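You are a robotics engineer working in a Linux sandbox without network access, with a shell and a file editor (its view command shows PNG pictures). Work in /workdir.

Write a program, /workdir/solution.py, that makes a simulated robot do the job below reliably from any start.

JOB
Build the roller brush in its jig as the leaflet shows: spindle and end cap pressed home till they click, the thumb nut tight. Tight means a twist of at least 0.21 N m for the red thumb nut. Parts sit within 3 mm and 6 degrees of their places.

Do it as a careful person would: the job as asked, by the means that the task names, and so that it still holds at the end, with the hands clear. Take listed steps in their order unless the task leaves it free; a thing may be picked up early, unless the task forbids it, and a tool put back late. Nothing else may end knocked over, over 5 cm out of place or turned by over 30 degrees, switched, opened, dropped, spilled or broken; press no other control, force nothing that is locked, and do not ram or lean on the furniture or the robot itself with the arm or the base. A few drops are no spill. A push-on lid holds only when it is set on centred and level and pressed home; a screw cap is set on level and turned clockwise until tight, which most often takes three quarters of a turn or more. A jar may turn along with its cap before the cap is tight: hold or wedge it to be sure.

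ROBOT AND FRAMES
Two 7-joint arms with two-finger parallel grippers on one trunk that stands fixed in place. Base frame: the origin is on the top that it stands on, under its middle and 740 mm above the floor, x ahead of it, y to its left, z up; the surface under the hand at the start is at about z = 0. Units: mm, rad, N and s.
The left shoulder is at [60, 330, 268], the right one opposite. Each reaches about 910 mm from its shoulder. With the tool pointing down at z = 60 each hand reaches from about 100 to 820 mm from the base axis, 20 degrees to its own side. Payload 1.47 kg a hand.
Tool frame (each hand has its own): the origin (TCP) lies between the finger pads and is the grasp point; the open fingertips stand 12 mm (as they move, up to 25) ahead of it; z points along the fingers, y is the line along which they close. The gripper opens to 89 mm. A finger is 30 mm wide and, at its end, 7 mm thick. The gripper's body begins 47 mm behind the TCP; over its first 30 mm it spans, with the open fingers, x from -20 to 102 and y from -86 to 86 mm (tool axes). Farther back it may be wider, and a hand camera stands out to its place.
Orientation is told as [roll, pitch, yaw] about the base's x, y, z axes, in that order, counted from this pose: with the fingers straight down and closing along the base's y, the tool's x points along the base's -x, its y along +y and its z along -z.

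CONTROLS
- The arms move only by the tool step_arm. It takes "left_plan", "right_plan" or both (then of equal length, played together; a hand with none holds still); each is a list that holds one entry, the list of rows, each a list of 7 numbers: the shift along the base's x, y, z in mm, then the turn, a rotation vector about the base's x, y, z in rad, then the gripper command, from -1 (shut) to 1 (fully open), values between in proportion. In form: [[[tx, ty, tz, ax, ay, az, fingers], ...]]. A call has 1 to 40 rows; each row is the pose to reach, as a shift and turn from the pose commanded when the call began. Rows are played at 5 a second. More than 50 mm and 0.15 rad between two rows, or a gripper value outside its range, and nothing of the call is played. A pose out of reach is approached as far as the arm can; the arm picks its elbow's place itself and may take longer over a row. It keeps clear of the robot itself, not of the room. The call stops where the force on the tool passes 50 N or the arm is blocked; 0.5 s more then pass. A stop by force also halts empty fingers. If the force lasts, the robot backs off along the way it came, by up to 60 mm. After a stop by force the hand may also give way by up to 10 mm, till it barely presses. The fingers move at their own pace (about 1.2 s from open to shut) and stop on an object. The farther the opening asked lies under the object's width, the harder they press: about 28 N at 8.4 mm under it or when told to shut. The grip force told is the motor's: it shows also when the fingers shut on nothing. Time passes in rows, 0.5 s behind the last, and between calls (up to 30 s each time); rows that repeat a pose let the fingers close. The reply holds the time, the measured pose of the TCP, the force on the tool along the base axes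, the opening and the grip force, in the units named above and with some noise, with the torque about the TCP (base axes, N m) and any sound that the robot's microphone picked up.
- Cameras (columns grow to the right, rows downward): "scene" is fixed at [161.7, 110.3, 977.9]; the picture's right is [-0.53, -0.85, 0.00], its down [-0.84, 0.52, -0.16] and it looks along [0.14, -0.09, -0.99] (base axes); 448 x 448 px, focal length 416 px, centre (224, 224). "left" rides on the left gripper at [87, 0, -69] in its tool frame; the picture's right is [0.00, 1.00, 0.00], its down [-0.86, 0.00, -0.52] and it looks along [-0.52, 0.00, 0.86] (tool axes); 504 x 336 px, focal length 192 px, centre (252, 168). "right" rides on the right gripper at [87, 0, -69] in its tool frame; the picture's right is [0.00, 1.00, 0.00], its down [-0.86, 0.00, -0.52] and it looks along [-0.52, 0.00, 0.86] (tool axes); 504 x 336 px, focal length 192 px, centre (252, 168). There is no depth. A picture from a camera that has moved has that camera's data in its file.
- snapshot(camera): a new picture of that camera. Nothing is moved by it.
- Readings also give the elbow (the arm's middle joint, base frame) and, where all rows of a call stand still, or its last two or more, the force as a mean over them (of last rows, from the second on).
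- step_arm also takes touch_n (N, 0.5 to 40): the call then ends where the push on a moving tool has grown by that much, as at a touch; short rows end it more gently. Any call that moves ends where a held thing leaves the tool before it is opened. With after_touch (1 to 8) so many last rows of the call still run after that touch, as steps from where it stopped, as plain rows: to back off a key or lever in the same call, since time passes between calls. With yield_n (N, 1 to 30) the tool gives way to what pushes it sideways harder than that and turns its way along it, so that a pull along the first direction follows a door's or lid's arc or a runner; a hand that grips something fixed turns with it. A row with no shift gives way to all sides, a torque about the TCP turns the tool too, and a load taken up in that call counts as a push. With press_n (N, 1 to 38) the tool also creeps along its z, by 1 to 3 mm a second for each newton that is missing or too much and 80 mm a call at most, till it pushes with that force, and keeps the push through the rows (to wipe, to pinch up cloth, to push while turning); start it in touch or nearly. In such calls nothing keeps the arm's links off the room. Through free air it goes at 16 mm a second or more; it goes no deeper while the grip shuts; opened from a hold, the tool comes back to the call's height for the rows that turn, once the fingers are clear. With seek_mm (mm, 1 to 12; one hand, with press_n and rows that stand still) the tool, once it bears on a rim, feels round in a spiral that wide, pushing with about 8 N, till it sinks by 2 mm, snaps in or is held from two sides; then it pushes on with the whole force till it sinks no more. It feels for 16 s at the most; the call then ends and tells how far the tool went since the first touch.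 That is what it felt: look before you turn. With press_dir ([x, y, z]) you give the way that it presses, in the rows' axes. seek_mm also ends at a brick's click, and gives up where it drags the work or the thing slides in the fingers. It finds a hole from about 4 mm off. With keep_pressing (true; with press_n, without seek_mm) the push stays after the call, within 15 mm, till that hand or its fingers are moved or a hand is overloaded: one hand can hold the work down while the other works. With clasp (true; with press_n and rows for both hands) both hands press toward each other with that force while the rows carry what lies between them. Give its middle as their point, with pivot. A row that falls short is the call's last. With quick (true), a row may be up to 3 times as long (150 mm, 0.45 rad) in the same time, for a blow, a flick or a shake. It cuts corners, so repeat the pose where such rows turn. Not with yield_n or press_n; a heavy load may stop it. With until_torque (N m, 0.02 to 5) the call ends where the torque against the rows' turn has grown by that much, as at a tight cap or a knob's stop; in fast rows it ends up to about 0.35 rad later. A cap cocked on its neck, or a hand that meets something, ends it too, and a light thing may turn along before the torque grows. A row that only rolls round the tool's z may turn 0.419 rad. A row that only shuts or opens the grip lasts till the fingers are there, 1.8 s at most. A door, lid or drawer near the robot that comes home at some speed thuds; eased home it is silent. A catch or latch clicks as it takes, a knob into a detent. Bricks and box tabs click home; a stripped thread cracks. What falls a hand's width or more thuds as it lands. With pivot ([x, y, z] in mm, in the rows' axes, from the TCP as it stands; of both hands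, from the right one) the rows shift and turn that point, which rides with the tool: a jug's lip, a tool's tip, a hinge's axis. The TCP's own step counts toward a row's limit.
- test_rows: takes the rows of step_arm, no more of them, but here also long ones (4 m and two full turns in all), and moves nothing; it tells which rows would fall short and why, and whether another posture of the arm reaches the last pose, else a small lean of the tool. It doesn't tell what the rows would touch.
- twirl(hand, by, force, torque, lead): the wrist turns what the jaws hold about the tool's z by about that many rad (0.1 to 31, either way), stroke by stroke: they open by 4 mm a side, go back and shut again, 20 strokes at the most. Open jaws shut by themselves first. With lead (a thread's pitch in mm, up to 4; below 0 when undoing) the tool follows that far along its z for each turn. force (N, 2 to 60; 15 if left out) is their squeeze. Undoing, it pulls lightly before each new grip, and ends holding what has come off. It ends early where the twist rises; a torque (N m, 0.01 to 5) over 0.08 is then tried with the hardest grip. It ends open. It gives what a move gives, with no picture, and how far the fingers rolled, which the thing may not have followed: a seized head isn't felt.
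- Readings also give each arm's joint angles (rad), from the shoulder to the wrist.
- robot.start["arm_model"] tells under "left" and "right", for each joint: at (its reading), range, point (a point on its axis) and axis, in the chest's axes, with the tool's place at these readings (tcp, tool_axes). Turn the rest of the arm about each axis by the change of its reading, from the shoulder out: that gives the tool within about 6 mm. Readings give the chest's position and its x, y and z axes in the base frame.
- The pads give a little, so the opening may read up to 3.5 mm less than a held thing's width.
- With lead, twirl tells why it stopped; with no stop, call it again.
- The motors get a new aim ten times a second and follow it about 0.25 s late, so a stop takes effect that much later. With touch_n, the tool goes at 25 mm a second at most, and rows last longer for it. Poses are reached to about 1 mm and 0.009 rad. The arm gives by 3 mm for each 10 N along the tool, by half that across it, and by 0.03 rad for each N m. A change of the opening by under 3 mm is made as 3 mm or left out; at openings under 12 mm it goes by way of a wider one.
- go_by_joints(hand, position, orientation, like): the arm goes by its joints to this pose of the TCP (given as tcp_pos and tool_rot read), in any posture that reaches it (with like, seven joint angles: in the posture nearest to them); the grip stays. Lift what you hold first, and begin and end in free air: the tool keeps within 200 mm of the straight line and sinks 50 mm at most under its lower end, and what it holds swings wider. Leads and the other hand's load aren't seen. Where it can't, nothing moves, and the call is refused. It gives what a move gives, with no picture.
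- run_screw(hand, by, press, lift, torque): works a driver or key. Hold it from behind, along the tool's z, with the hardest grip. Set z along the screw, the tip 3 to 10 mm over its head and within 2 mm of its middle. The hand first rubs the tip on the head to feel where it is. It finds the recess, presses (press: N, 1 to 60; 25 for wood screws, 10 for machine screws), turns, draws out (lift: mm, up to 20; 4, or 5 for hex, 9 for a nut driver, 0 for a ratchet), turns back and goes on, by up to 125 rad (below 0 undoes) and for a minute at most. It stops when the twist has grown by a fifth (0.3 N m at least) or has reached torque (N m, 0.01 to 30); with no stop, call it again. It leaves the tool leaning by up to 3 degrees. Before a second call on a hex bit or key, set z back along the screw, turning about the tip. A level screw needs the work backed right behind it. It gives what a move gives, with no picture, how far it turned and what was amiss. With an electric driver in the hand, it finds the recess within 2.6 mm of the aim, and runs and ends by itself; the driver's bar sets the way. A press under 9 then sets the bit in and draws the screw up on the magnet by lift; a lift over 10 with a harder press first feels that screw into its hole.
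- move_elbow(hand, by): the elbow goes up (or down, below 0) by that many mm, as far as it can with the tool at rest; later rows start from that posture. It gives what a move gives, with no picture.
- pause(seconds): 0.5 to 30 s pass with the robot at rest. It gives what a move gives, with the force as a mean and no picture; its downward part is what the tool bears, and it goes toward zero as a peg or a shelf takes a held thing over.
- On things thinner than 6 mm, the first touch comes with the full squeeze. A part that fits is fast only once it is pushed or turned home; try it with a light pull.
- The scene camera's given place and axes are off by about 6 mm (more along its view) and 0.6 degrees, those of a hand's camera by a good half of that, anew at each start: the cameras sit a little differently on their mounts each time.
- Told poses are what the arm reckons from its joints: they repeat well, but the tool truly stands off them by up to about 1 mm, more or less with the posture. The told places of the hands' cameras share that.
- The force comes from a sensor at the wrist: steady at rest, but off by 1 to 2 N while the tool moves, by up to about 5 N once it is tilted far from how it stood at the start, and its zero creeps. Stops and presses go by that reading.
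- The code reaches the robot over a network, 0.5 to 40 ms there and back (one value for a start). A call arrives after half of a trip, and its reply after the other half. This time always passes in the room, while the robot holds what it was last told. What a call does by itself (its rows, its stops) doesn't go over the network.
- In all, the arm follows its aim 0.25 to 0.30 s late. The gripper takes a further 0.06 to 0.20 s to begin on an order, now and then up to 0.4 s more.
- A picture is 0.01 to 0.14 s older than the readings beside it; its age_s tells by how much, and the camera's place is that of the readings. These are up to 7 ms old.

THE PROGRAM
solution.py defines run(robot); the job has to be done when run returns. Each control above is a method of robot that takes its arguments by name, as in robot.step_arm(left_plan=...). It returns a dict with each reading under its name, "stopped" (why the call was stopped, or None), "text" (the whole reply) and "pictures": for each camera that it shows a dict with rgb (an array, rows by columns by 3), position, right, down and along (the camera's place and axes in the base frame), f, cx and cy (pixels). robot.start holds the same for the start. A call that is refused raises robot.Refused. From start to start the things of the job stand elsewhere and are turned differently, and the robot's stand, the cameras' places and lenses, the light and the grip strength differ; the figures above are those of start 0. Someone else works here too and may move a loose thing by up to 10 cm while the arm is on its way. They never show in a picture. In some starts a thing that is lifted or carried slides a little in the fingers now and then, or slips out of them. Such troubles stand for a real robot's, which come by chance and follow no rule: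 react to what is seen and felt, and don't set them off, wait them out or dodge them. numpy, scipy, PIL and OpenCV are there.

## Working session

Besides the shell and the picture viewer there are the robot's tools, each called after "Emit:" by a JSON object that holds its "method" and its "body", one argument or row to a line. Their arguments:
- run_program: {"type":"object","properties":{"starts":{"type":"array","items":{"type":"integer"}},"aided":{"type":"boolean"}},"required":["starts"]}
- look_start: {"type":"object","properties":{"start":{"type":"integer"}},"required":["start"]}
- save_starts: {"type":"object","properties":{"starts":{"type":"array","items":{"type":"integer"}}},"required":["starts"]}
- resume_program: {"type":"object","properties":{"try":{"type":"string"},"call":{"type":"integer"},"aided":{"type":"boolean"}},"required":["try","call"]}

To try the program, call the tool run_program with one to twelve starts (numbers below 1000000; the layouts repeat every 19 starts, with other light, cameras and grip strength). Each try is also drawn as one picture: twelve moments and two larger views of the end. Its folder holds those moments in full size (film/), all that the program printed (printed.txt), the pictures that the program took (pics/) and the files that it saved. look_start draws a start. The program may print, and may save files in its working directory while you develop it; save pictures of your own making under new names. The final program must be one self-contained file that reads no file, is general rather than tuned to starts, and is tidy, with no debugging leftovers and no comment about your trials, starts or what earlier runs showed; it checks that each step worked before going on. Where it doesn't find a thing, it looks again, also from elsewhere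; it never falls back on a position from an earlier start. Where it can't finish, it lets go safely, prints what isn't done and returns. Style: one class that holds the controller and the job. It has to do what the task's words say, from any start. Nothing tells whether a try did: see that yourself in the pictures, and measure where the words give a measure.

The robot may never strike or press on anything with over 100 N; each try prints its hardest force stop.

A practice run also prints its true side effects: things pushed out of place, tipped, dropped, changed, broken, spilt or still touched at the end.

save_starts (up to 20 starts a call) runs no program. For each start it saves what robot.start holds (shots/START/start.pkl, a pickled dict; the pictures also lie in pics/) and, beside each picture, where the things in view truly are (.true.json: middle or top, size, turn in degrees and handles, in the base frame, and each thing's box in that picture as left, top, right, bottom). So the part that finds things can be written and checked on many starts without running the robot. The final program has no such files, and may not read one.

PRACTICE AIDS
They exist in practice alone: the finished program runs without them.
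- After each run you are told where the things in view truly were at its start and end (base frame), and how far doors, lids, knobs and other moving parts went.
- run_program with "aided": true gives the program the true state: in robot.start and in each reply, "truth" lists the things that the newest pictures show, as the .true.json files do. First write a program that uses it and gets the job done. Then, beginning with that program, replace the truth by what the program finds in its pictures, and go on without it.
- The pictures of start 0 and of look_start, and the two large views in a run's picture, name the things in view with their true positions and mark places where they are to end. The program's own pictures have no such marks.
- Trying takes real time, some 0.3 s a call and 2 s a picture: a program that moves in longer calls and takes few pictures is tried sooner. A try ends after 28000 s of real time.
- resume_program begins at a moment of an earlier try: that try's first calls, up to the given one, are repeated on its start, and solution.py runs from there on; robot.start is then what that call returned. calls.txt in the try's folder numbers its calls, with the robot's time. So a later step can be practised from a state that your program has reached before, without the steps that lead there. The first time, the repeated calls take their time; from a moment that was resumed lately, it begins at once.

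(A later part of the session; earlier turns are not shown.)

```bash
cd /workdir && sed -n 790,1125p final.py
```

```text
                return hand
            self.set_aside(hand)
        raise Setback(f"the {name} can't be taken upright")

    # ---------------------------------------------------------------- assembly

    def part(self, hand):
        """Where the middle of the held part's underside is."""
        return self.tcp(hand) + self.axes(hand) @ self.held

    def over_socket(self, hand, height, yaw):
        return np.r_[np.r_[self.socket[hand][:2], height] - attitude(yaw) @ self.held, yaw, 0]

    def yaw_at_jig(self, hand, flat=None):
        """The yaw for work at the jig that is nearest to the present one; a flat at `flat` meets the socket's."""
        pose, socket = self.pose(hand), self.socket[hand]
        yaw = self.yaw_at(hand, socket, np.clip(self.turn_at(hand, socket, pose[3]), 1, 4.2))
        return yaw if flat is None else yaw + wrap(socket[2] - flat - (yaw - pose[3]), TAU / 6)

    def seat(self, name):
        """The height at which the underside of this part, the next in turn, comes to lie."""
        return CAP_SEAT if name == "cap" else self.stack_top

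    def sag(self, view, name, place):
        """How far the held part has slid down the fingers, by the edges of its rims."""
        kind = KINDS[name]
        image = cv2.GaussianBlur(np.log(view["rgb"].astype(np.float32) + 8), (0, 0), .6)
        toward = math.atan2(*(view["position"] - place)[1::-1])
        arcs = [(kind.radius, kind.height, math.pi), (kind.radius, kind.height, 0), (kind.radius, 0, 0)]
        arcs += [(kind.bore, kind.height, 0), (kind.bore, kind.height, math.pi)] * (kind.bore > 0)
        drops, score = np.arange(-2, .6 * kind.height, .25), 0
        for radius, height, middle in arcs:
            c, s = heading(toward + middle + np.linspace(-.85, .85, 25))
            z = place[2] + height - drops[:, None]
            inner, outer = (self.sample(view, image, place[0] + r * c, place[1] + r * s, z)
                            for r in (radius - .7, radius + .7))
            score += np.tanh(5 * np.linalg.norm(outer - inner, axis=2)).mean(1) / len(arcs)
        return drops[(score - .005 * abs(drops)).argmax()]

    def inspect(self, hand):
        """Measures how the part hangs in the fingers; returns the yaw of a flat of its hole, if it has one."""
        name, kind, view = self.holding, KINDS[self.holding], self.look(hand)
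        sag = self.sag(view, name, self.part(hand))
        if sag > 1.5:
            self.held = self.held + [0, 0, sag]
        if kind.sides:
            return self.fit(view, self.part(hand) + [0, 0, kind.height], kind.bore, kind.sides, search=4)[1]
        return None

    def lower(self, hand, enough):
        """Lowers the held part on the spindle as far as the hand can follow, or at least to `enough`.

        Where it misses the tip, it feels for it. Where it sticks on the hexagon, the hand gives way
        sideways; a round hole is wrung to and fro, a six-sided one is turned till its flats fit.
        """
        name, stacked = self.holding, self.holding in STACK
        goal = max(self.seat(name) + (1 if stacked else -3), PALM_CLEAR - self.held[2])
        enough = max(enough, goal + 4)
        rim = SPINDLE_TOP - 5 if stacked else enough
        wring = np.array([1, 2, 3, 4, 3, 2, 1, 0]) * (0 if KINDS[name].sides else .14)
        for twist in (0, .05, -.1, .17, -.24, .34, -.44, .6, -.76, 0):
            self.nudge(hand, z=goal - self.part(hand)[2], touch=9 if stacked else 5)
            if self.part(hand)[2] > rim:
                self.step(hand, np.zeros((3, 6)), press_n=8, seek_mm=4)
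            elif self.part(hand)[2] > enough:
                self.press(hand, 7, turns=wring)
                self.nudge(hand, *GIVE * self.force(hand))
            if self.part(hand)[2] < enough:
                return
            if self.part(hand)[2] > HEX_TOP - 1:
                self.nudge(hand, z=4)
                self.nudge(hand, turn=twist)
            if self.part(hand)[2] > rim:
                self.aim(hand, .6)
        raise Setback(f"the {name} sticks")

    def put_on(self, name, enough):
        """Fetches a part and threads it on the spindle, as far as the hand can follow; returns the hand."""
        hand, self.clicked = self.fetch(name), False
        if name == "bearing":
            self.nudge(hand, z=15, stride=5)
        self.travel(hand, self.over_socket(hand, SPINDLE_TOP + 20, self.yaw_at_jig(hand)), hold=1)
        flat = self.inspect(hand)
        self.go(hand, self.over_socket(hand, SPINDLE_TOP + 4, self.yaw_at_jig(hand, flat)), hold=1)
        self.aim(hand, .6 if name in STACK else .35)
        self.lower(hand, enough)
        return hand

    def shows(self, hand, name, underside):
        """Looks from above the jig whether this part is on the spindle at this height."""
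        kind, socket = KINDS[name], self.socket[hand]
        self.travel(hand, [*socket[:2], TRAVEL_Z, self.yaw_at_jig(hand), 0], hold=1)
        view = self.study(self.look(hand))
        angles = math.atan2(*(socket - view["position"])[1::-1]) + np.linspace(.9, TAU - .9, 40)[:, None]
        radii = np.linspace(min(kind.bore + 3, kind.radius - 4), kind.radius - 2.5, 6)
        share = self.sample(view, self.coloured(view, name), socket[0] + radii * np.cos(angles),
                            socket[1] + radii * np.sin(angles), underside + kind.height).mean()
        return share > .5

    def swivel(self, hand, turns, **options):
        """Turns the hand about the spindle through these angles; returns why it was stopped, or None."""
        pivot = [*map(float, self.socket[hand][:2] - self.tcp(hand)[:2]), 0]
        return self.step(hand, [[0, 0, 0, 0, 0, turn] for turn in turns], pivot=pivot, **options)

    def plan_reach_in(self, name):
        """A hand and a pose in which it leans past the spindle to the top ring, with room to swivel."""
        place = np.r_[self.jig[:2], self.stack_top + 2]
        points, choices = self.obstacles(place), []
        for cost, hand, pose, _ in self.grasps(name, place, self.socket, (RING_LEAN,)):
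            pose[:2] += self.socket[hand][:2] - place[:2]
            swept = (pose + [0, 0, 0, turn, 0] for turn in (-.3, 0, .3))
            room = min(self.clearance(hand, each, self.opening(name), points) for each in swept)
            if .6 < self.turn_at(hand, pose, pose[3]) < TAU - .6:
                choices.append((cost, hand, pose, room))
        plan = self.reachable(choices, 5) or self.reachable(choices, 1)
        if plan is None:
            raise Setback(f"no hand reaches the {name} on the spindle")
        return plan

    def square_ring(self, name):
        """Turns the top ring to both ends of its play on the hexagon, and then to the middle."""
        hand, pose = self.plan_reach_in(name)
        self.misses.append((hand, pose))
        self.gap[hand] = self.opening(name)
        self.travel(hand, self.backed(pose, 90))
        self.nudge(hand, *(pose[:3] - self.tcp(hand)), touch=6)
        if self.tcp(hand)[2] > pose[2] + 3:
            raise Setback(f"the {hand} hand didn't get down to the {name} on the spindle")
        self.grip(hand, 2 * KINDS[name].radius - 12)
        self.nudge(hand, z=1)
        ends = []
        for way in (1, -1):
            if "torque" in (self.swivel(hand, way * .014 * np.arange(1, 26), until_torque=.1) or ""):
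                ends.append(self.pose(hand)[3])
        middle = np.mean(ends) if len(ends) == 2 else pose[3]
        self.swivel(hand, np.linspace(0, middle - self.pose(hand)[3], 5)[1:])
        self.nudge(hand, z=-1)
        felt = len(ends) == 2 and ends[0] - ends[1] > .17 and self.width(hand) > self.gap[hand] + 6
        self.grip(hand, self.opening(name))
        self.go(hand, self.backed(self.pose(hand), 90))
        if not felt:
            raise Setback(f"the play of the {name} wasn't felt")
        self.misses.pop()

    def stand_spindle(self, hand):
        """Lowers the held spindle into the hole under it and presses it down, tapping round about where it misses.

        The first push also takes back what the spindle may have slid in the fingers.
        """
        start, self.clicked = self.tcp(hand)[:2], False
        self.nudge(hand, z=PALM_CLEAR - 8 - self.tcp(hand)[2], stride=2.5, touch=5)
        self.push_home(hand)
        for tap in range(1, 30):
            if self.clicked or self.tcp(hand)[2] < FOOT_IN:
                return
            rim, offset = self.tcp(hand)[2], 1.1 * math.sqrt(tap) * heading(2.4 * tap)
            self.nudge(hand, z=5)
            self.nudge(hand, *(start + offset - self.tcp(hand)[:2]))
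            self.nudge(hand, z=-30, stride=2, touch=4)
            if self.tcp(hand)[2] < rim - 4:
                self.nudge(hand, *-offset / 2)
                self.push_home(hand)
        raise Setback("the spindle doesn't go into its hole")

    def seat_spindle(self):
        self.clear_round_jig()
        hand = self.pick("spindle")
        self.nudge(hand, z=30, stride=10)
        yaw = self.yaw_at_jig(hand, self.pose(hand)[3] + TAU / 4)
        self.travel(hand, self.over_socket(hand, KINDS["jig"].height + 60, yaw), hold=1)
        self.aim(hand)
        self.stand_spindle(hand)
        if not self.clicked:
            self.aim(hand)
            self.push_home(hand)
        if not self.clicked:
            raise Setback("the spindle didn't click")
        self.release(hand)

    def put_back(self, hand):
        """Stands the held spindle in the block again."""
        self.travel(hand, self.taken_at + [0, 0, 80, 0, 0], hold=1)
        self.stand_spindle(hand)
        self.release(hand)

    def screw_nut(self):
        """Screws the nut down; it counts as tight once a fresh grip, too, is stopped by the torque."""
        hand = self.fitter = self.fitter or self.put_on("nut", THREAD_TOP + 3)
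        stops = 0
        for _ in range(8):
            if not self.holding:
                self.gap[hand] = self.opening("nut")
                height = self.stack_top + 3.5  # the fingertips follow the thread down and must not rub on the disc
                self.travel(hand, self.over_socket(hand, height, self.yaw_at_jig(hand)), hold=1)
                self.aim(hand, .6)
            self.holding, self.held = None, np.array([0, 0, KINDS["nut"].tips + tip_length(2 * KINDS["nut"].radius)])
            reply = self.call("twirl", hand=hand, by=31, force=15, torque=NUT_TORQUE, lead=NUT_PITCH)
            self.gap[hand] = self.opening("nut")
            stops = stops + 1 if "torque asked" in (reply["stopped"] or "") else 0
            if stops == 2:
                return
        raise Setback("the nut didn't get tight")

    def press_cap(self):
        """Sets the cap on the bearing and presses it home with the shut fingertips."""
        hand = self.fitter = self.fitter or self.put_on("cap", CAP_SEAT + 4)
        if self.holding:
            self.release(hand)
        if not self.clicked:
            self.travel(hand, [*self.socket[hand][:2], SPINDLE_TOP + 45, self.yaw_at_jig(hand), 0])
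            self.grip(hand, 0)
            self.nudge(hand, z=-25, stride=2.5, touch=4)
            self.push_home(hand)
        if not self.clicked:
            raise Setback("the cap didn't click")

    def mount_part(self, name):
        if name == "spindle":
            return self.seat_spindle()
        if name == "nut":
            self.screw_nut()
        elif name == "cap":
            self.press_cap()
        else:
            self.release(self.put_on(name, self.seat(name) + 2.5))
        if not self.shows(self.active, name, self.seat(name)):
            raise Setback(f"the {name} isn't in its place")

    # ---------------------------------------------------------------- the job

    def find_jig(self):
        """Maps the table and has each arm that reaches the jig measure its socket."""
        for hand in SIDE:
            self.nudge(hand, z=PARK[hand][2] - self.tcp(hand)[2])
        for hand in SIDE:
            self.unwind(hand)
        views = self.photograph_table()
        found = self.spot(views, "jig")
        if not found or found[0][0] < .68:
            raise Setback("the jig isn't to be seen")
        self.jig = found[0][1]
        self.map_table(views)
        for hand in ("right", "left"):
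            if self.polar(hand, self.jig)[0] < 620:
                self.calibrate(hand)
        if not self.socket:
            raise Setback("the jig's socket isn't to be seen")
        self.map_table(views)

    def let_go(self):
        """Draws the working hand back, puts down what it holds and parks it."""
        hand = self.active
        if hand is None:
            return
        if not self.holding:
            self.grip(hand, max(self.gap[hand], self.width(hand) + 12))
        if self.tcp(hand)[2] < TRAVEL_Z - 60:
            self.go(hand, self.backed(self.pose(hand), 60))
        if self.holding == "spindle":
            self.put_back(hand)
        elif self.holding:
            self.set_aside(hand)
        pose = self.pose(hand)
        for inward in (0, 60, 120):
            above = np.r_[pose[:2] - inward * heading(self.polar(hand, pose)[1]), max(pose[2], TRAVEL_Z), pose[3:]]
            if self.reaches(hand, [above]):
                self.go(hand, above)
                break
        if self.reaches(hand, self.route(hand, self.pose(hand), PARK[hand])):
            self.park(hand)
        self.unwind(hand)
        self.active = None

    def recover(self, name):
        """Clears up after a setback; tells whether the part has come to its place all the same."""
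        hand = self.active
        over_jig = hand in self.socket and math.dist(self.tcp(hand)[:2], self.socket[hand][:2]) < 12
        dropped_there = over_jig and not self.holding and name in STACK + ["bearing"]
        self.let_go()
        if dropped_there and self.shows(hand, name, self.seat(name)):
            return True
        if self.socket:
            self.survey()
        return False

    def persist(self, name):
        """Mounts the next part, clearing up and trying again after a setback; tells whether that worked."""
        for attempt in range(6):
            try:
                if not (attempt and self.recover(name)):
                    if not self.socket:
                        self.find_jig()
                    self.mount_part(name)
                return True
            except (Setback, self.robot.Refused) as setback:
                print(f"Setback: {setback}.")
        return False

    def true_up(self, name):
        """Squares a ring to the spindle's flats, as it may have twisted while it slid down."""
        for attempt in range(3):
            try:
                if attempt:
                    self.let_go()
                    self.survey()
                return self.square_ring(name)
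            except (Setback, self.robot.Refused) as setback:
                print(f"Setback: {setback}.")
        self.withdraw()
        print(f"The {name} ring is on the spindle, but not squared to its flats.")

    def withdraw(self):
        """Takes the hands clear; a part for which no other place is found is set down under the hand."""
        for attempt in range(3):
            try:
                if attempt == 2 and self.holding:
                    self.nudge(self.active, z=-self.tcp(self.active)[2], touch=4)
                    self.release(self.active)
                return self.let_go()
            except (Setback, self.robot.Refused) as setback:
                print(f"Setback: {setback}.")

    def build(self):
        while self.todo and self.persist(self.todo[0]):
            name = self.todo.pop(0)
            if KINDS[name].sides:
                self.true_up(name)
            self.stack_top += KINDS[name].height * (name != "spindle")
            self.fitter = None
        self.withdraw()
        print(f"Not done. Still to be fitted: {', '.join(self.todo)}." if self.todo else "The brush is built.")


def run(robot):
    BrushBuilder(robot).build()
```

Emit:
{"method": "run_program", "body": {
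  "starts": [171,172,173,174,175,176,177,178,179,180],
  "aided": false
}}

```text
start 171: the program ran to its end; ended at 918 s after 461 calls; force stops 0; side effects: none; picture: runs/043_start171/film.png
truly, at the start (base frame, mm): guard disc middle [509.0, 32.0, 4.0], turned -91.0 degrees; green bristle ring middle [210.0, -161.0, 10.0], turned 121.0 degrees; blue bristle ring middle [432.0, -9.0, 10.0], turned 158.0 degrees; brush spacer middle [226.0, -298.0, 5.0], turned 105.0 degrees; brush spacer middle [267.0, 118.0, 5.0], turned -105.0 degrees; blue bristle ring middle [427.0, 127.0, 10.0], turned 174.0 degrees; brush spacer middle [510.0, -108.0, 5.0], turned -174.0 degrees; green bristle ring middle [320.0, 286.0, 10.0], turned 32.0 degrees; guard disc middle [274.0, 17.0, 4.0], turned 4.0 degrees; ball bearing middle [381.0, -149.0, 40.0], turned -103.0 degrees; brush spindle middle [367.0, -207.0, 112.0], turned -103.0 degrees; red thumb nut middle [270.0, -84.0, 6.0], turned 127.0 degrees; black end cap middle [131.0, -209.0, 10.0], turned 52.0 degrees; spindle block middle [373.0, -183.0, 21.0], turned -103.0 degrees; dip tube middle [408.0, -350.0, 71.0], turned -90.0 degrees; dip tube middle [465.0, -350.0, 71.0], turned -90.0 degrees
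truly, at the end (base frame, mm): guard disc middle [360.0, 10.0, 187.0], turned -110.0 degrees; green bristle ring middle [360.0, 10.0, 53.0], turned 149.0 degrees; brush spacer middle [360.0, 10.0, 128.0], turned 66.0 degrees; blue bristle ring middle [360.0, 10.0, 83.0], turned 149.0 degrees; brush spacer middle [360.0, 10.0, 158.0], turned 164.0 degrees; orange fin ring middle [360.0, 10.0, 113.0], turned -151.0 degrees; brush spacer middle [360.0, 10.0, 68.0], turned -97.0 degrees; blue bristle ring middle [360.0, 10.0, 143.0], turned 149.0 degrees; brush spacer middle [360.0, 10.0, 98.0], turned -121.0 degrees; green bristle ring middle [360.0, 10.0, 173.0], turned 29.0 degrees; guard disc middle [360.0, 10.0, 39.0], turned 3.0 degrees; red thumb nut middle [360.0, 10.0, 197.0], turned 103.0 degrees; black end cap middle [360.0, 10.0, 215.0], turned 42.0 degrees; dip tube middle [408.0, -350.0, 71.0], turned -90.0 degrees; blue bottle middle [340.0, -440.0, 61.0], turned -90.0 degrees; green bottle middle [420.0, -440.0, 61.0], turned -90.0 degrees
The brush is built.

start 172: the program ran to its end; ended at 851 s after 461 calls; force stops 0; side effects: none; picture: runs/043_start172/film.png
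truly, at the start (base frame, mm): guard disc middle [269.0, 216.0, 4.0], turned 66.0 degrees; brush spacer middle [445.0, -161.0, 5.0], turned 17.0 degrees; blue bristle ring middle [184.0, 312.0, 10.0], turned -96.0 degrees; brush spacer middle [155.0, 224.0, 5.0], turned 139.0 degrees; orange fin ring middle [396.0, 195.0, 10.0], turned -1.0 degrees; brush spacer middle [233.0, 36.0, 5.0], turned -124.0 degrees; blue bristle ring middle [391.0, 401.0, 10.0], turned 94.0 degrees; brush spacer middle [264.0, -81.0, 5.0], turned -117.0 degrees; green bristle ring middle [303.0, 372.0, 10.0], turned -11.0 degrees; guard disc middle [416.0, 54.0, 4.0], turned 47.0 degrees; ball bearing middle [353.0, -33.0, 40.0], turned -92.0 degrees; brush spindle middle [350.0, -93.0, 112.0], turned -92.0 degrees; black end cap middle [205.0, -51.0, 10.0], turned 79.0 degrees; roller brush leaflet middle [600.0, 32.0, 133.0], turned -93.0 degrees; spindle block middle [351.0, -68.0, 21.0], turned -92.0 degrees; dip tube middle [415.0, -250.0, 71.0], turned -90.0 degrees
truly, at the end (base frame, mm): guard disc middle [310.0, 110.0, 39.0], turned 63.0 degrees; green bristle ring middle [310.0, 110.0, 53.0], turned -90.0 degrees; brush spacer middle [310.0, 110.0, 158.0], turned 59.0 degrees; blue bristle ring middle [310.0, 110.0, 83.0], turned -91.0 degrees; brush spacer middle [310.0, 110.0, 98.0], turned -158.0 degrees; orange fin ring middle [310.0, 110.0, 113.0], turned 29.0 degrees; brush spacer middle [310.0, 110.0, 68.0], turned -121.0 degrees; blue bristle ring middle [310.0, 110.0, 143.0], turned 90.0 degrees; brush spacer middle [310.0, 110.0, 128.0], turned -108.0 degrees; green bristle ring middle [310.0, 110.0, 173.0], turned -31.0 degrees; guard disc middle [310.0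, 110.0, 187.0], turned 40.0 degrees; ball bearing middle [310.0, 110.0, 206.0], turned -95.0 degrees; brush spindle middle [310.0, 110.0, 114.0], turned -90.0 degrees; red thumb nut middle [310.0, 110.0, 197.0], turned -10.0 degrees; black end cap middle [310.0, 110.0, 215.0], turned 68.0 degrees; blue bottle middle [290.0, -340.0, 61.0], turned -90.0 degrees
Setback: the left hand didn't get down to the green.
The brush is built.

start 173: the program ran to its end; ended at 823 s after 433 calls; force stops 0; side effects: none; picture: runs/043_start173/film.png
truly, at the start (base frame, mm): guard disc middle [263.0, 64.0, 4.0], turned -144.0 degrees; green bristle ring middle [321.0, 282.0, 10.0], turned 74.0 degrees; brush spacer middle [290.0, -90.0, 5.0], turned 62.0 degrees; blue bristle ring middle [326.0, 168.0, 10.0], turned 40.0 degrees; orange fin ring middle [417.0, 168.0, 10.0], turned 68.0 degrees; brush spacer middle [287.0, -277.0, 5.0], turned 132.0 degrees; brush spacer middle [356.0, -123.0, 5.0], turned -136.0 degrees; green bristle ring middle [446.0, 274.0, 10.0], turned 74.0 degrees; guard disc middle [483.0, 12.0, 4.0], turned 72.0 degrees; ball bearing middle [430.0, -178.0, 40.0], turned -90.0 degrees; brush spindle middle [430.0, -238.0, 112.0], turned -90.0 degrees; red thumb nut middle [463.0, -63.0, 6.0], turned -54.0 degrees; black end cap middle [258.0, -187.0, 10.0], turned -27.0 degrees; dip tube middle [408.0, -350.0, 71.0], turned -90.0 degrees; dip tube middle [465.0, -350.0, 71.0], turned -90.0 degrees; dip tube middle [522.0, -350.0, 71.0], turned -90.0 degrees
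truly, at the end (base frame, mm): guard disc middle [360.0, 11.0, 39.0], turned -147.0 degrees; green bristle ring middle [360.0, 10.0, 53.0], turned 90.0 degrees; brush spacer middle [360.0, 11.0, 68.0], turned 59.0 degrees; blue bristle ring middle [360.0, 10.0, 83.0], turned 30.0 degrees; brush spacer middle [360.0, 10.0, 128.0], turned 151.0 degrees; orange fin ring middle [360.0, 10.0, 113.0], turned 90.0 degrees; brush spacer middle [360.0, 10.0, 158.0], turned 133.0 degrees; blue bristle ring middle [360.0, 10.0, 143.0], turned -90.0 degrees; brush spacer middle [360.0, 10.0, 98.0], turned -124.0 degrees; green bristle ring middle [360.0, 10.0, 173.0], turned 90.0 degrees; guard disc middle [360.0, 10.0, 187.0], turned 71.0 degrees; ball bearing middle [360.0, 10.0, 206.0], turned -90.0 degrees; brush spindle middle [360.0, 10.0, 114.0], turned -90.0 degrees; red thumb nut middle [360.0, 10.0, 197.0], turned -28.0 degrees; black end cap middle [360.0, 10.0, 215.0], turned -26.0 degrees; dip tube middle [408.0, -350.0, 71.0], turned -90.0 degrees
Setback: the fingers didn't close on the nut.
The brush is built.

start 174: the program ran to its end; ended at 921 s after 482 calls; force stops 0; side effects: none; picture: runs/043_start174/film.png
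truly, at the start (base frame, mm): guard disc middle [107.0, 189.0, 4.0], turned 105.0 degrees; green bristle ring middle [247.0, 484.0, 10.0], turned -125.0 degrees; brush spacer middle [220.0, 24.0, 5.0], turned 15.0 degrees; blue bristle ring middle [421.0, 303.0, 10.0], turned 52.0 degrees; brush spacer middle [438.0, 135.0, 5.0], turned -152.0 degrees; orange fin ring middle [514.0, 315.0, 10.0], turned 17.0 degrees; brush spacer middle [419.0, 193.0, 5.0], turned 153.0 degrees; blue bristle ring middle [513.0, 181.0, 10.0], turned -137.0 degrees; brush spacer middle [335.0, 315.0, 5.0], turned -166.0 degrees; green bristle ring middle [329.0, 443.0, 10.0], turned -98.0 degrees; guard disc middle [517.0, 73.0, 4.0], turned 87.0 degrees; ball bearing middle [455.0, -16.0, 40.0], turned -79.0 degrees; brush spindle middle [466.0, -75.0, 112.0], turned -79.0 degrees; red thumb nut middle [340.0, -54.0, 6.0], turned 121.0 degrees; black end cap middle [282.0, 57.0, 10.0], turned 1.0 degrees; spindle block middle [462.0, -50.0, 21.0], turned -79.0 degrees
truly, at the end (base frame, mm): guard disc middle [360.0, 160.0, 187.0], turned 120.0 degrees; green bristle ring middle [360.0, 160.0, 173.0], turned -151.0 degrees; brush spacer middle [360.0, 160.0, 158.0], turned 13.0 degrees; blue bristle ring middle [360.0, 160.0, 143.0], turned 29.0 degrees; brush spacer middle [360.0, 160.0, 68.0], turned 180.0 degrees; orange fin ring middle [360.0, 160.0, 113.0], turned 30.0 degrees; brush spacer middle [360.0, 160.0, 98.0], turned -154.0 degrees; blue bristle ring middle [360.0, 160.0, 83.0], turned -150.0 degrees; brush spacer middle [360.0, 160.0, 128.0], turned -160.0 degrees; green bristle ring middle [360.0, 160.0, 53.0], turned -90.0 degrees; guard disc middle [360.0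, 160.0, 39.0], turned -21.0 degrees; red thumb nut middle [360.0, 160.0, 197.0], turned 62.0 degrees; black end cap middle [360.0, 160.0, 215.0], turned 3.0 degrees; blue neck ring middle [255.0, -404.0, 5.0], turned -90.0 degrees; blue bottle middle [340.0, -290.0, 61.0], turned -90.0 degrees; green bottle middle [420.0, -290.0, 61.0], turned -90.0 degrees
Setback: the play of the orange wasn't felt.
The brush is built.

start 175: the program ran to its end; ended at 941 s after 485 calls; force stops 0; side effects: none; picture: runs/043_start175/film.png
truly, at the start (base frame, mm): guard disc middle [391.0, 324.0, 4.0], turned -33.0 degrees; green bristle ring middle [61.0, 76.0, 10.0], turned 180.0 degrees; brush spacer middle [154.0, 193.0, 5.0], turned -177.0 degrees; blue bristle ring middle [201.0, 483.0, 10.0], turned 49.0 degrees; brush spacer middle [210.0, 291.0, 5.0], turned -19.0 degrees; orange fin ring middle [480.0, 431.0, 10.0], turned -157.0 degrees; brush spacer middle [79.0, 170.0, 5.0], turned 149.0 degrees; blue bristle ring middle [172.0, 87.0, 10.0], turned 93.0 degrees; brush spacer middle [132.0, 0.0, 5.0], turned -4.0 degrees; green bristle ring middle [217.0, 392.0, 10.0], turned -31.0 degrees; guard disc middle [343.0, 74.0, 4.0], turned -11.0 degrees; ball bearing middle [323.0, -23.0, 40.0], turned -93.0 degrees; brush spindle middle [320.0, -83.0, 112.0], turned -93.0 degrees; red thumb nut middle [371.0, 199.0, 6.0], turned 30.0 degrees; black end cap middle [314.0, 159.0, 10.0], turned -91.0 degrees; dip tube middle [422.0, -200.0, 71.0], turned -90.0 degrees
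truly, at the end (base frame, mm): guard disc middle [260.0, 160.0, 187.0], turned -33.0 degrees; green bristle ring middle [260.0, 160.0, 53.0], turned -30.0 degrees; blue bristle ring middle [260.0, 160.0, 143.0], turned 29.0 degrees; orange fin ring middle [260.0, 160.0, 113.0], turned -150.0 degrees; blue bristle ring middle [260.0, 160.0, 83.0], turned 91.0 degrees; green bristle ring middle [260.0, 160.0, 173.0], turned 29.0 degrees; guard disc middle [260.0, 160.0, 39.0], turned -18.0 degrees; red thumb nut middle [260.0, 160.0, 197.0], turned -31.0 degrees; black end cap middle [260.0, 160.0, 215.0], turned -48.0 degrees; sprayer leaflet middle [569.0, -500.0, 133.0], turned -90.0 degrees; green bottle middle [320.0, -290.0, 61.0], turned -90.0 degrees; yellow bottle middle [400.0, -290.0, 61.0], turned -90.0 degrees; blue bottle middle [240.0, -290.0, 61.0], turned -90.0 degrees; dip tube middle [308.0, -200.0, 71.0], turned -90.0 degrees; dip tube middle [365.0, -200.0, 71.0], turned -90.0 degrees; blue neck ring middle [155.0, -404.0, 5.0], turned -90.0 degrees
The brush is built.

start 176: the program ran to its end; ended at 897 s after 462 calls; force stops 0; side effects: none; picture: runs/043_start176/film.png
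truly, at the start (base frame, mm): guard disc middle [421.0, 442.0, 4.0], turned 151.0 degrees; green bristle ring middle [304.0, 458.0, 10.0], turned -169.0 degrees; brush spacer middle [322.0, 71.0, 5.0], turned 97.0 degrees; blue bristle ring middle [99.0, 167.0, 10.0], turned 12.0 degrees; brush spacer middle [296.0, -11.0, 5.0], turned 178.0 degrees; orange fin ring middle [346.0, 188.0, 10.0], turned 22.0 degrees; brush spacer middle [342.0, 284.0, 5.0], turned -118.0 degrees; blue bristle ring middle [206.0, 256.0, 10.0], turned -122.0 degrees; brush spacer middle [118.0, -37.0, 5.0], turned 70.0 degrees; green bristle ring middle [231.0, 24.0, 10.0], turned 81.0 degrees; ball bearing middle [370.0, -5.0, 40.0], turned -90.0 degrees; brush spindle middle [370.0, -65.0, 112.0], turned -90.0 degrees; red thumb nut middle [119.0, 58.0, 6.0], turned 120.0 degrees; black end cap middle [164.0, -189.0, 10.0], turned 121.0 degrees; dip tube middle [422.0, -200.0, 71.0], turned -90.0 degrees; sprayer leaflet middle [569.0, -500.0, 133.0], turned -90.0 degrees
truly, at the end (base frame, mm): guard disc middle [260.0, 160.0, 39.0], turned 146.0 degrees; green bristle ring middle [260.0, 160.0, 173.0], turned -151.0 degrees; blue bristle ring middle [260.0, 160.0, 83.0], turned 30.0 degrees; orange fin ring middle [260.0, 160.0, 113.0], turned 30.0 degrees; blue bristle ring middle [260.0, 160.0, 143.0], turned -31.0 degrees; green bristle ring middle [260.0, 160.0, 53.0], turned 90.0 degrees; guard disc middle [260.0, 160.0, 187.0], turned -18.0 degrees; red thumb nut middle [260.0, 160.0, 197.0], turned 114.0 degrees; black end cap middle [260.0, 160.0, 215.0], turned 152.0 degrees; sprayer leaflet middle [569.0, -500.0, 133.0], turned -90.0 degrees; green bottle middle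 [320.0, -290.0, 61.0], turned -90.0 degrees; yellow bottle middle [400.0, -290.0, 61.0], turned -90.0 degrees; blue bottle middle [240.0, -290.0, 61.0], turned -90.0 degrees; dip tube middle [308.0, -200.0, 71.0], turned -90.0 degrees; dip tube middle [365.0, -200.0, 71.0], turned -90.0 degrees; blue neck ring middle [155.0, -404.0, 5.0], turned -90.0 degrees
Setback: the left hand didn't get down to the disc.
The brush is built.

start 177: the program ran to its end; ended at 844 s after 452 calls; force stops 0; side effects: none; picture: runs/043_start177/film.png
truly, at the start (base frame, mm): guard disc middle [453.0, 391.0, 4.0], turned -74.0 degrees; green bristle ring middle [317.0, -4.0, 10.0], turned -34.0 degrees; brush spacer middle [416.0, 58.0, 5.0], turned 162.0 degrees; blue bristle ring middle [331.0, 327.0, 10.0], turned -3.0 degrees; brush spacer middle [335.0, -111.0, 5.0], turned -5.0 degrees; orange fin ring middle [253.0, 344.0, 10.0], turned -83.0 degrees; brush spacer middle [251.0, -194.0, 5.0], turned 163.0 degrees; blue bristle ring middle [334.0, 243.0, 10.0], turned 4.0 degrees; brush spacer middle [168.0, -19.0, 5.0], turned -120.0 degrees; green bristle ring middle [426.0, 287.0, 10.0], turned -34.0 degrees; guard disc middle [429.0, 154.0, 4.0], turned 54.0 degrees; ball bearing middle [478.0, -57.0, 40.0], turned -90.0 degrees; brush spindle middle [478.0, -117.0, 112.0], turned -90.0 degrees; red thumb nut middle [396.0, -47.0, 6.0], turned 85.0 degrees; black end cap middle [484.0, 78.0, 10.0], turned 34.0 degrees; roller brush leaflet middle [645.0, 78.0, 133.0], turned -87.0 degrees
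truly, at the end (base frame, mm): guard disc middle [360.0, 110.0, 187.0], turned -74.0 degrees; green bristle ring middle [360.0, 110.0, 53.0], turned -30.0 degrees; brush spacer middle [360.0, 110.0, 68.0], turned 146.0 degrees; blue bristle ring middle [360.0, 110.0, 143.0], turned -31.0 degrees; brush spacer middle [360.0, 110.0, 98.0], turned 1.0 degrees; orange fin ring middle [360.0, 110.0, 113.0], turned 31.0 degrees; brush spacer middle [360.0, 110.0, 158.0], turned -174.0 degrees; blue bristle ring middle [360.0, 110.0, 83.0], turned 31.0 degrees; brush spacer middle [360.0, 110.0, 128.0], turned -121.0 degrees; green bristle ring middle [360.0, 110.0, 173.0], turned -30.0 degrees; guard disc middle [360.0, 110.0, 39.0], turned 68.0 degrees; red thumb nut middle [360.0, 110.0, 197.0], turned 45.0 degrees; black end cap middle [360.0, 110.0, 215.0], turned 38.0 degrees; blue bottle middle [340.0, -340.0, 61.0], turned -90.0 degrees; green bottle middle [420.0, -340.0, 61.0], turned -90.0 degrees; blue neck ring middle [255.0, -454.0, 5.0], turned -90.0 degrees
Setback: the spacer slipped out of the fingers.
Setback: the orange slipped out of the fingers.
The brush is built.

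start 178: the program ran to its end; ended at 816 s after 429 calls; force stops 0; side effects: none; picture: runs/043_start178/film.png
truly, at the start (base frame, mm): guard disc middle [348.0, 385.0, 4.0], turned -115.0 degrees; green bristle ring middle [201.0, 36.0, 10.0], turned -105.0 degrees; brush spacer middle [164.0, 280.0, 5.0], turned -104.0 degrees; blue bristle ring middle [482.0, 445.0, 10.0], turned -55.0 degrees; brush spacer middle [417.0, -13.0, 5.0], turned 45.0 degrees; orange fin ring middle [392.0, 160.0, 10.0], turned -30.0 degrees; brush spacer middle [223.0, 151.0, 5.0], turned -68.0 degrees; blue bristle ring middle [256.0, 226.0, 10.0], turned 172.0 degrees; brush spacer middle [142.0, 193.0, 5.0], turned 145.0 degrees; green bristle ring middle [254.0, 309.0, 10.0], turned -109.0 degrees; guard disc middle [316.0, -10.0, 4.0], turned 116.0 degrees; ball bearing middle [409.0, -81.0, 40.0], turned -85.0 degrees; brush spindle middle [414.0, -141.0, 112.0], turned -85.0 degrees; black end cap middle [533.0, -158.0, 10.0], turned 54.0 degrees; roller brush leaflet middle [598.0, 114.0, 133.0], turned -88.0 degrees; spindle block middle [412.0, -116.0, 21.0], turned -85.0 degrees
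truly, at the end (base frame, mm): guard disc middle [310.0, 110.0, 187.0], turned -118.0 degrees; green bristle ring middle [310.0, 110.0, 53.0], turned -91.0 degrees; brush spacer middle [310.0, 110.0, 158.0], turned 160.0 degrees; blue bristle ring middle [310.0, 110.0, 143.0], turned -32.0 degrees; brush spacer middle [310.0, 110.0, 98.0], turned 59.0 degrees; orange fin ring middle [310.0, 110.0, 113.0], turned -32.0 degrees; brush spacer middle [310.0, 110.0, 68.0], turned -61.0 degrees; blue bristle ring middle [310.0, 110.0, 83.0], turned 149.0 degrees; brush spacer middle [310.0, 110.0, 128.0], turned -159.0 degrees; green bristle ring middle [310.0, 110.0, 173.0], turned -92.0 degrees; guard disc middle [310.0, 110.0, 39.0], turned 122.0 degrees; brush spindle middle [310.0, 110.0, 114.0], turned -90.0 degrees; red thumb nut middle [310.0, 110.0, 197.0], turned 49.0 degrees; black end cap middle [310.0, 110.0, 215.0], turned 165.0 degrees; blue bottle middle [290.0, -340.0, 61.0], turned -90.0 degrees; green bottle middle [370.0, -340.0, 61.0], turned -90.0 degrees
The brush is built.

start 179: the program ran to its end; ended at 877 s after 466 calls; force stops 0; side effects: none; picture: runs/043_start179/film.png
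truly, at the start (base frame, mm): guard disc middle [443.0, 387.0, 4.0], turned 178.0 degrees; green bristle ring middle [120.0, 142.0, 10.0], turned 145.0 degrees; brush spacer middle [117.0, -59.0, 5.0], turned -113.0 degrees; blue bristle ring middle [253.0, 220.0, 10.0], turned 80.0 degrees; brush spacer middle [381.0, 21.0, 5.0], turned 70.0 degrees; orange fin ring middle [338.0, 95.0, 10.0], turned -90.0 degrees; brush spacer middle [423.0, 169.0, 5.0], turned -32.0 degrees; blue bristle ring middle [125.0, 242.0, 10.0], turned -26.0 degrees; brush spacer middle [237.0, 58.0, 5.0], turned 119.0 degrees; green bristle ring middle [304.0, 351.0, 10.0], turned 87.0 degrees; guard disc middle [499.0, 228.0, 4.0], turned -78.0 degrees; ball bearing middle [480.0, 52.0, 40.0], turned -83.0 degrees; brush spindle middle [488.0, -8.0, 112.0], turned -83.0 degrees; red thumb nut middle [513.0, 127.0, 6.0], turned 54.0 degrees; black end cap middle [420.0, 269.0, 10.0], turned 151.0 degrees; spindle block middle [485.0, 17.0, 21.0], turned -83.0 degrees
truly, at the end (base frame, mm): guard disc middle [360.0, 210.0, 187.0], turned 180.0 degrees; green bristle ring middle [360.0, 210.0, 173.0], turned 149.0 degrees; brush spacer middle [360.0, 210.0, 158.0], turned -101.0 degrees; blue bristle ring middle [360.0, 210.0, 83.0], turned 90.0 degrees; brush spacer middle [360.0, 210.0, 98.0], turned 76.0 degrees; orange fin ring middle [360.0, 210.0, 113.0], turned -90.0 degrees; brush spacer middle [360.0, 210.0, 68.0], turned -30.0 degrees; blue bristle ring middle [360.0, 210.0, 143.0], turned -30.0 degrees; brush spacer middle [360.0, 210.0, 128.0], turned 140.0 degrees; green bristle ring middle [360.0, 210.0, 53.0], turned 90.0 degrees; guard disc middle [360.0, 210.0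, 39.0], turned -41.0 degrees; red thumb nut middle [360.0, 210.0, 197.0], turned 17.0 degrees; black end cap middle [360.0, 210.0, 215.0], turned 146.0 degrees; blue neck ring middle [255.0, -354.0, 5.0], turned -90.0 degrees; blue bottle middle [340.0, -240.0, 61.0], turned -90.0 degrees; peg board middle [410.0, -695.0, 26.0], turned -90.0 degrees
Setback: the disc slipped out of the fingers.
The brush is built.

start 180: the program ran to its end; ended at 877 s after 435 calls; force stops 0; side effects: none; picture: runs/043_start180/film.png
truly, at the start (base frame, mm): guard disc middle [321.0, 521.0, 4.0], turned 153.0 degrees; green bristle ring middle [108.0, 449.0, 10.0], turned -16.0 degrees; brush spacer middle [417.0, 79.0, 5.0], turned -146.0 degrees; blue bristle ring middle [197.0, 474.0, 10.0], turned 178.0 degrees; orange fin ring middle [340.0, 434.0, 10.0], turned 173.0 degrees; brush spacer middle [283.0, -126.0, 5.0], turned 152.0 degrees; blue bristle ring middle [342.0, 174.0, 10.0], turned -5.0 degrees; brush spacer middle [150.0, 41.0, 5.0], turned -90.0 degrees; green bristle ring middle [320.0, 276.0, 10.0], turned -150.0 degrees; guard disc middle [202.0, -85.0, 4.0], turned -159.0 degrees; ball bearing middle [370.0, -5.0, 40.0], turned -90.0 degrees; brush spindle middle [370.0, -65.0, 112.0], turned -90.0 degrees; red thumb nut middle [273.0, -24.0, 6.0], turned 134.0 degrees; black end cap middle [212.0, 25.0, 10.0], turned -180.0 degrees; dip tube middle [422.0, -200.0, 71.0], turned -90.0 degrees; sprayer leaflet middle [569.0, -500.0, 133.0], turned -90.0 degrees
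truly, at the end (base frame, mm): guard disc middle [260.0, 160.0, 187.0], turned 152.0 degrees; green bristle ring middle [260.0, 160.0, 173.0], turned -91.0 degrees; brush spacer middle [260.0, 160.0, 98.0], turned -139.0 degrees; blue bristle ring middle [260.0, 160.0, 143.0], turned 149.0 degrees; brush spacer middle [260.0, 160.0, 128.0], turned 177.0 degrees; orange fin ring middle [260.0, 160.0, 113.0], turned 149.0 degrees; brush spacer middle [260.0, 160.0, 158.0], turned -159.0 degrees; blue bristle ring middle [260.0, 160.0, 83.0], turned -30.0 degrees; brush spacer middle [260.0, 160.0, 68.0], turned -95.0 degrees; green bristle ring middle [260.0, 160.0, 53.0], turned -150.0 degrees; guard disc middle [260.0, 160.0, 39.0], turned -140.0 degrees; red thumb nut middle [260.0, 160.0, 197.0], turned 92.0 degrees; black end cap middle [260.0, 160.0, 215.0], turned -167.0 degrees; sprayer leaflet middle [569.0, -500.0, 133.0], turned -90.0 degrees; green bottle middle [320.0, -290.0, 61.0], turned -90.0 degrees; yellow bottle middle [400.0, -290.0, 61.0], turned -90.0 degrees
The brush is built.
```

```bash
cd /workdir && ls runs/043_start175 runs/043_start175/film && for s in 171 172 173 174 175 176 177 178 179 180; do echo "== $s"; cat runs/043_start$s/printed.txt; grep -c twirl runs/043_start$s/calls.txt; done; grep -n twirl runs/043_start175/calls.txt | cut -c1-300
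```

```text
runs/043_start175:
calls.txt
film
film.png
pics
printed.txt
solution.py

runs/043_start175/film:
00_0s.png
01_42s.png
02_68s.png
03_103s.png
04_149s.png
05_214s.png
06_271s.png
07_381s.png
08_526s.png
09_684s.png
10_819s.png
11_941s.png
== 171
The brush is built.
4
== 172
Setback: the left hand didn't get down to the green.
The brush is built.
4
== 173
Setback: the fingers didn't close on the nut.
The brush is built.
4
== 174
Setback: the play of the orange wasn't felt.
The brush is built.
3
== 175
The brush is built.
4
== 176
Setback: the left hand didn't get down to the disc.
The brush is built.
4
== 177
Setback: the spacer slipped out of the fingers.
Setback: the orange slipped out of the fingers.
The brush is built.
4
== 178
The brush is built.
4
== 179
Setback: the disc slipped out of the fingers.
The brush is built.
4
== 180
The brush is built.
4
421:421 750.1 s twirl
423:423 819.3 s twirl
425:425 849.5 s twirl
427:427 863.6 s twirl
```

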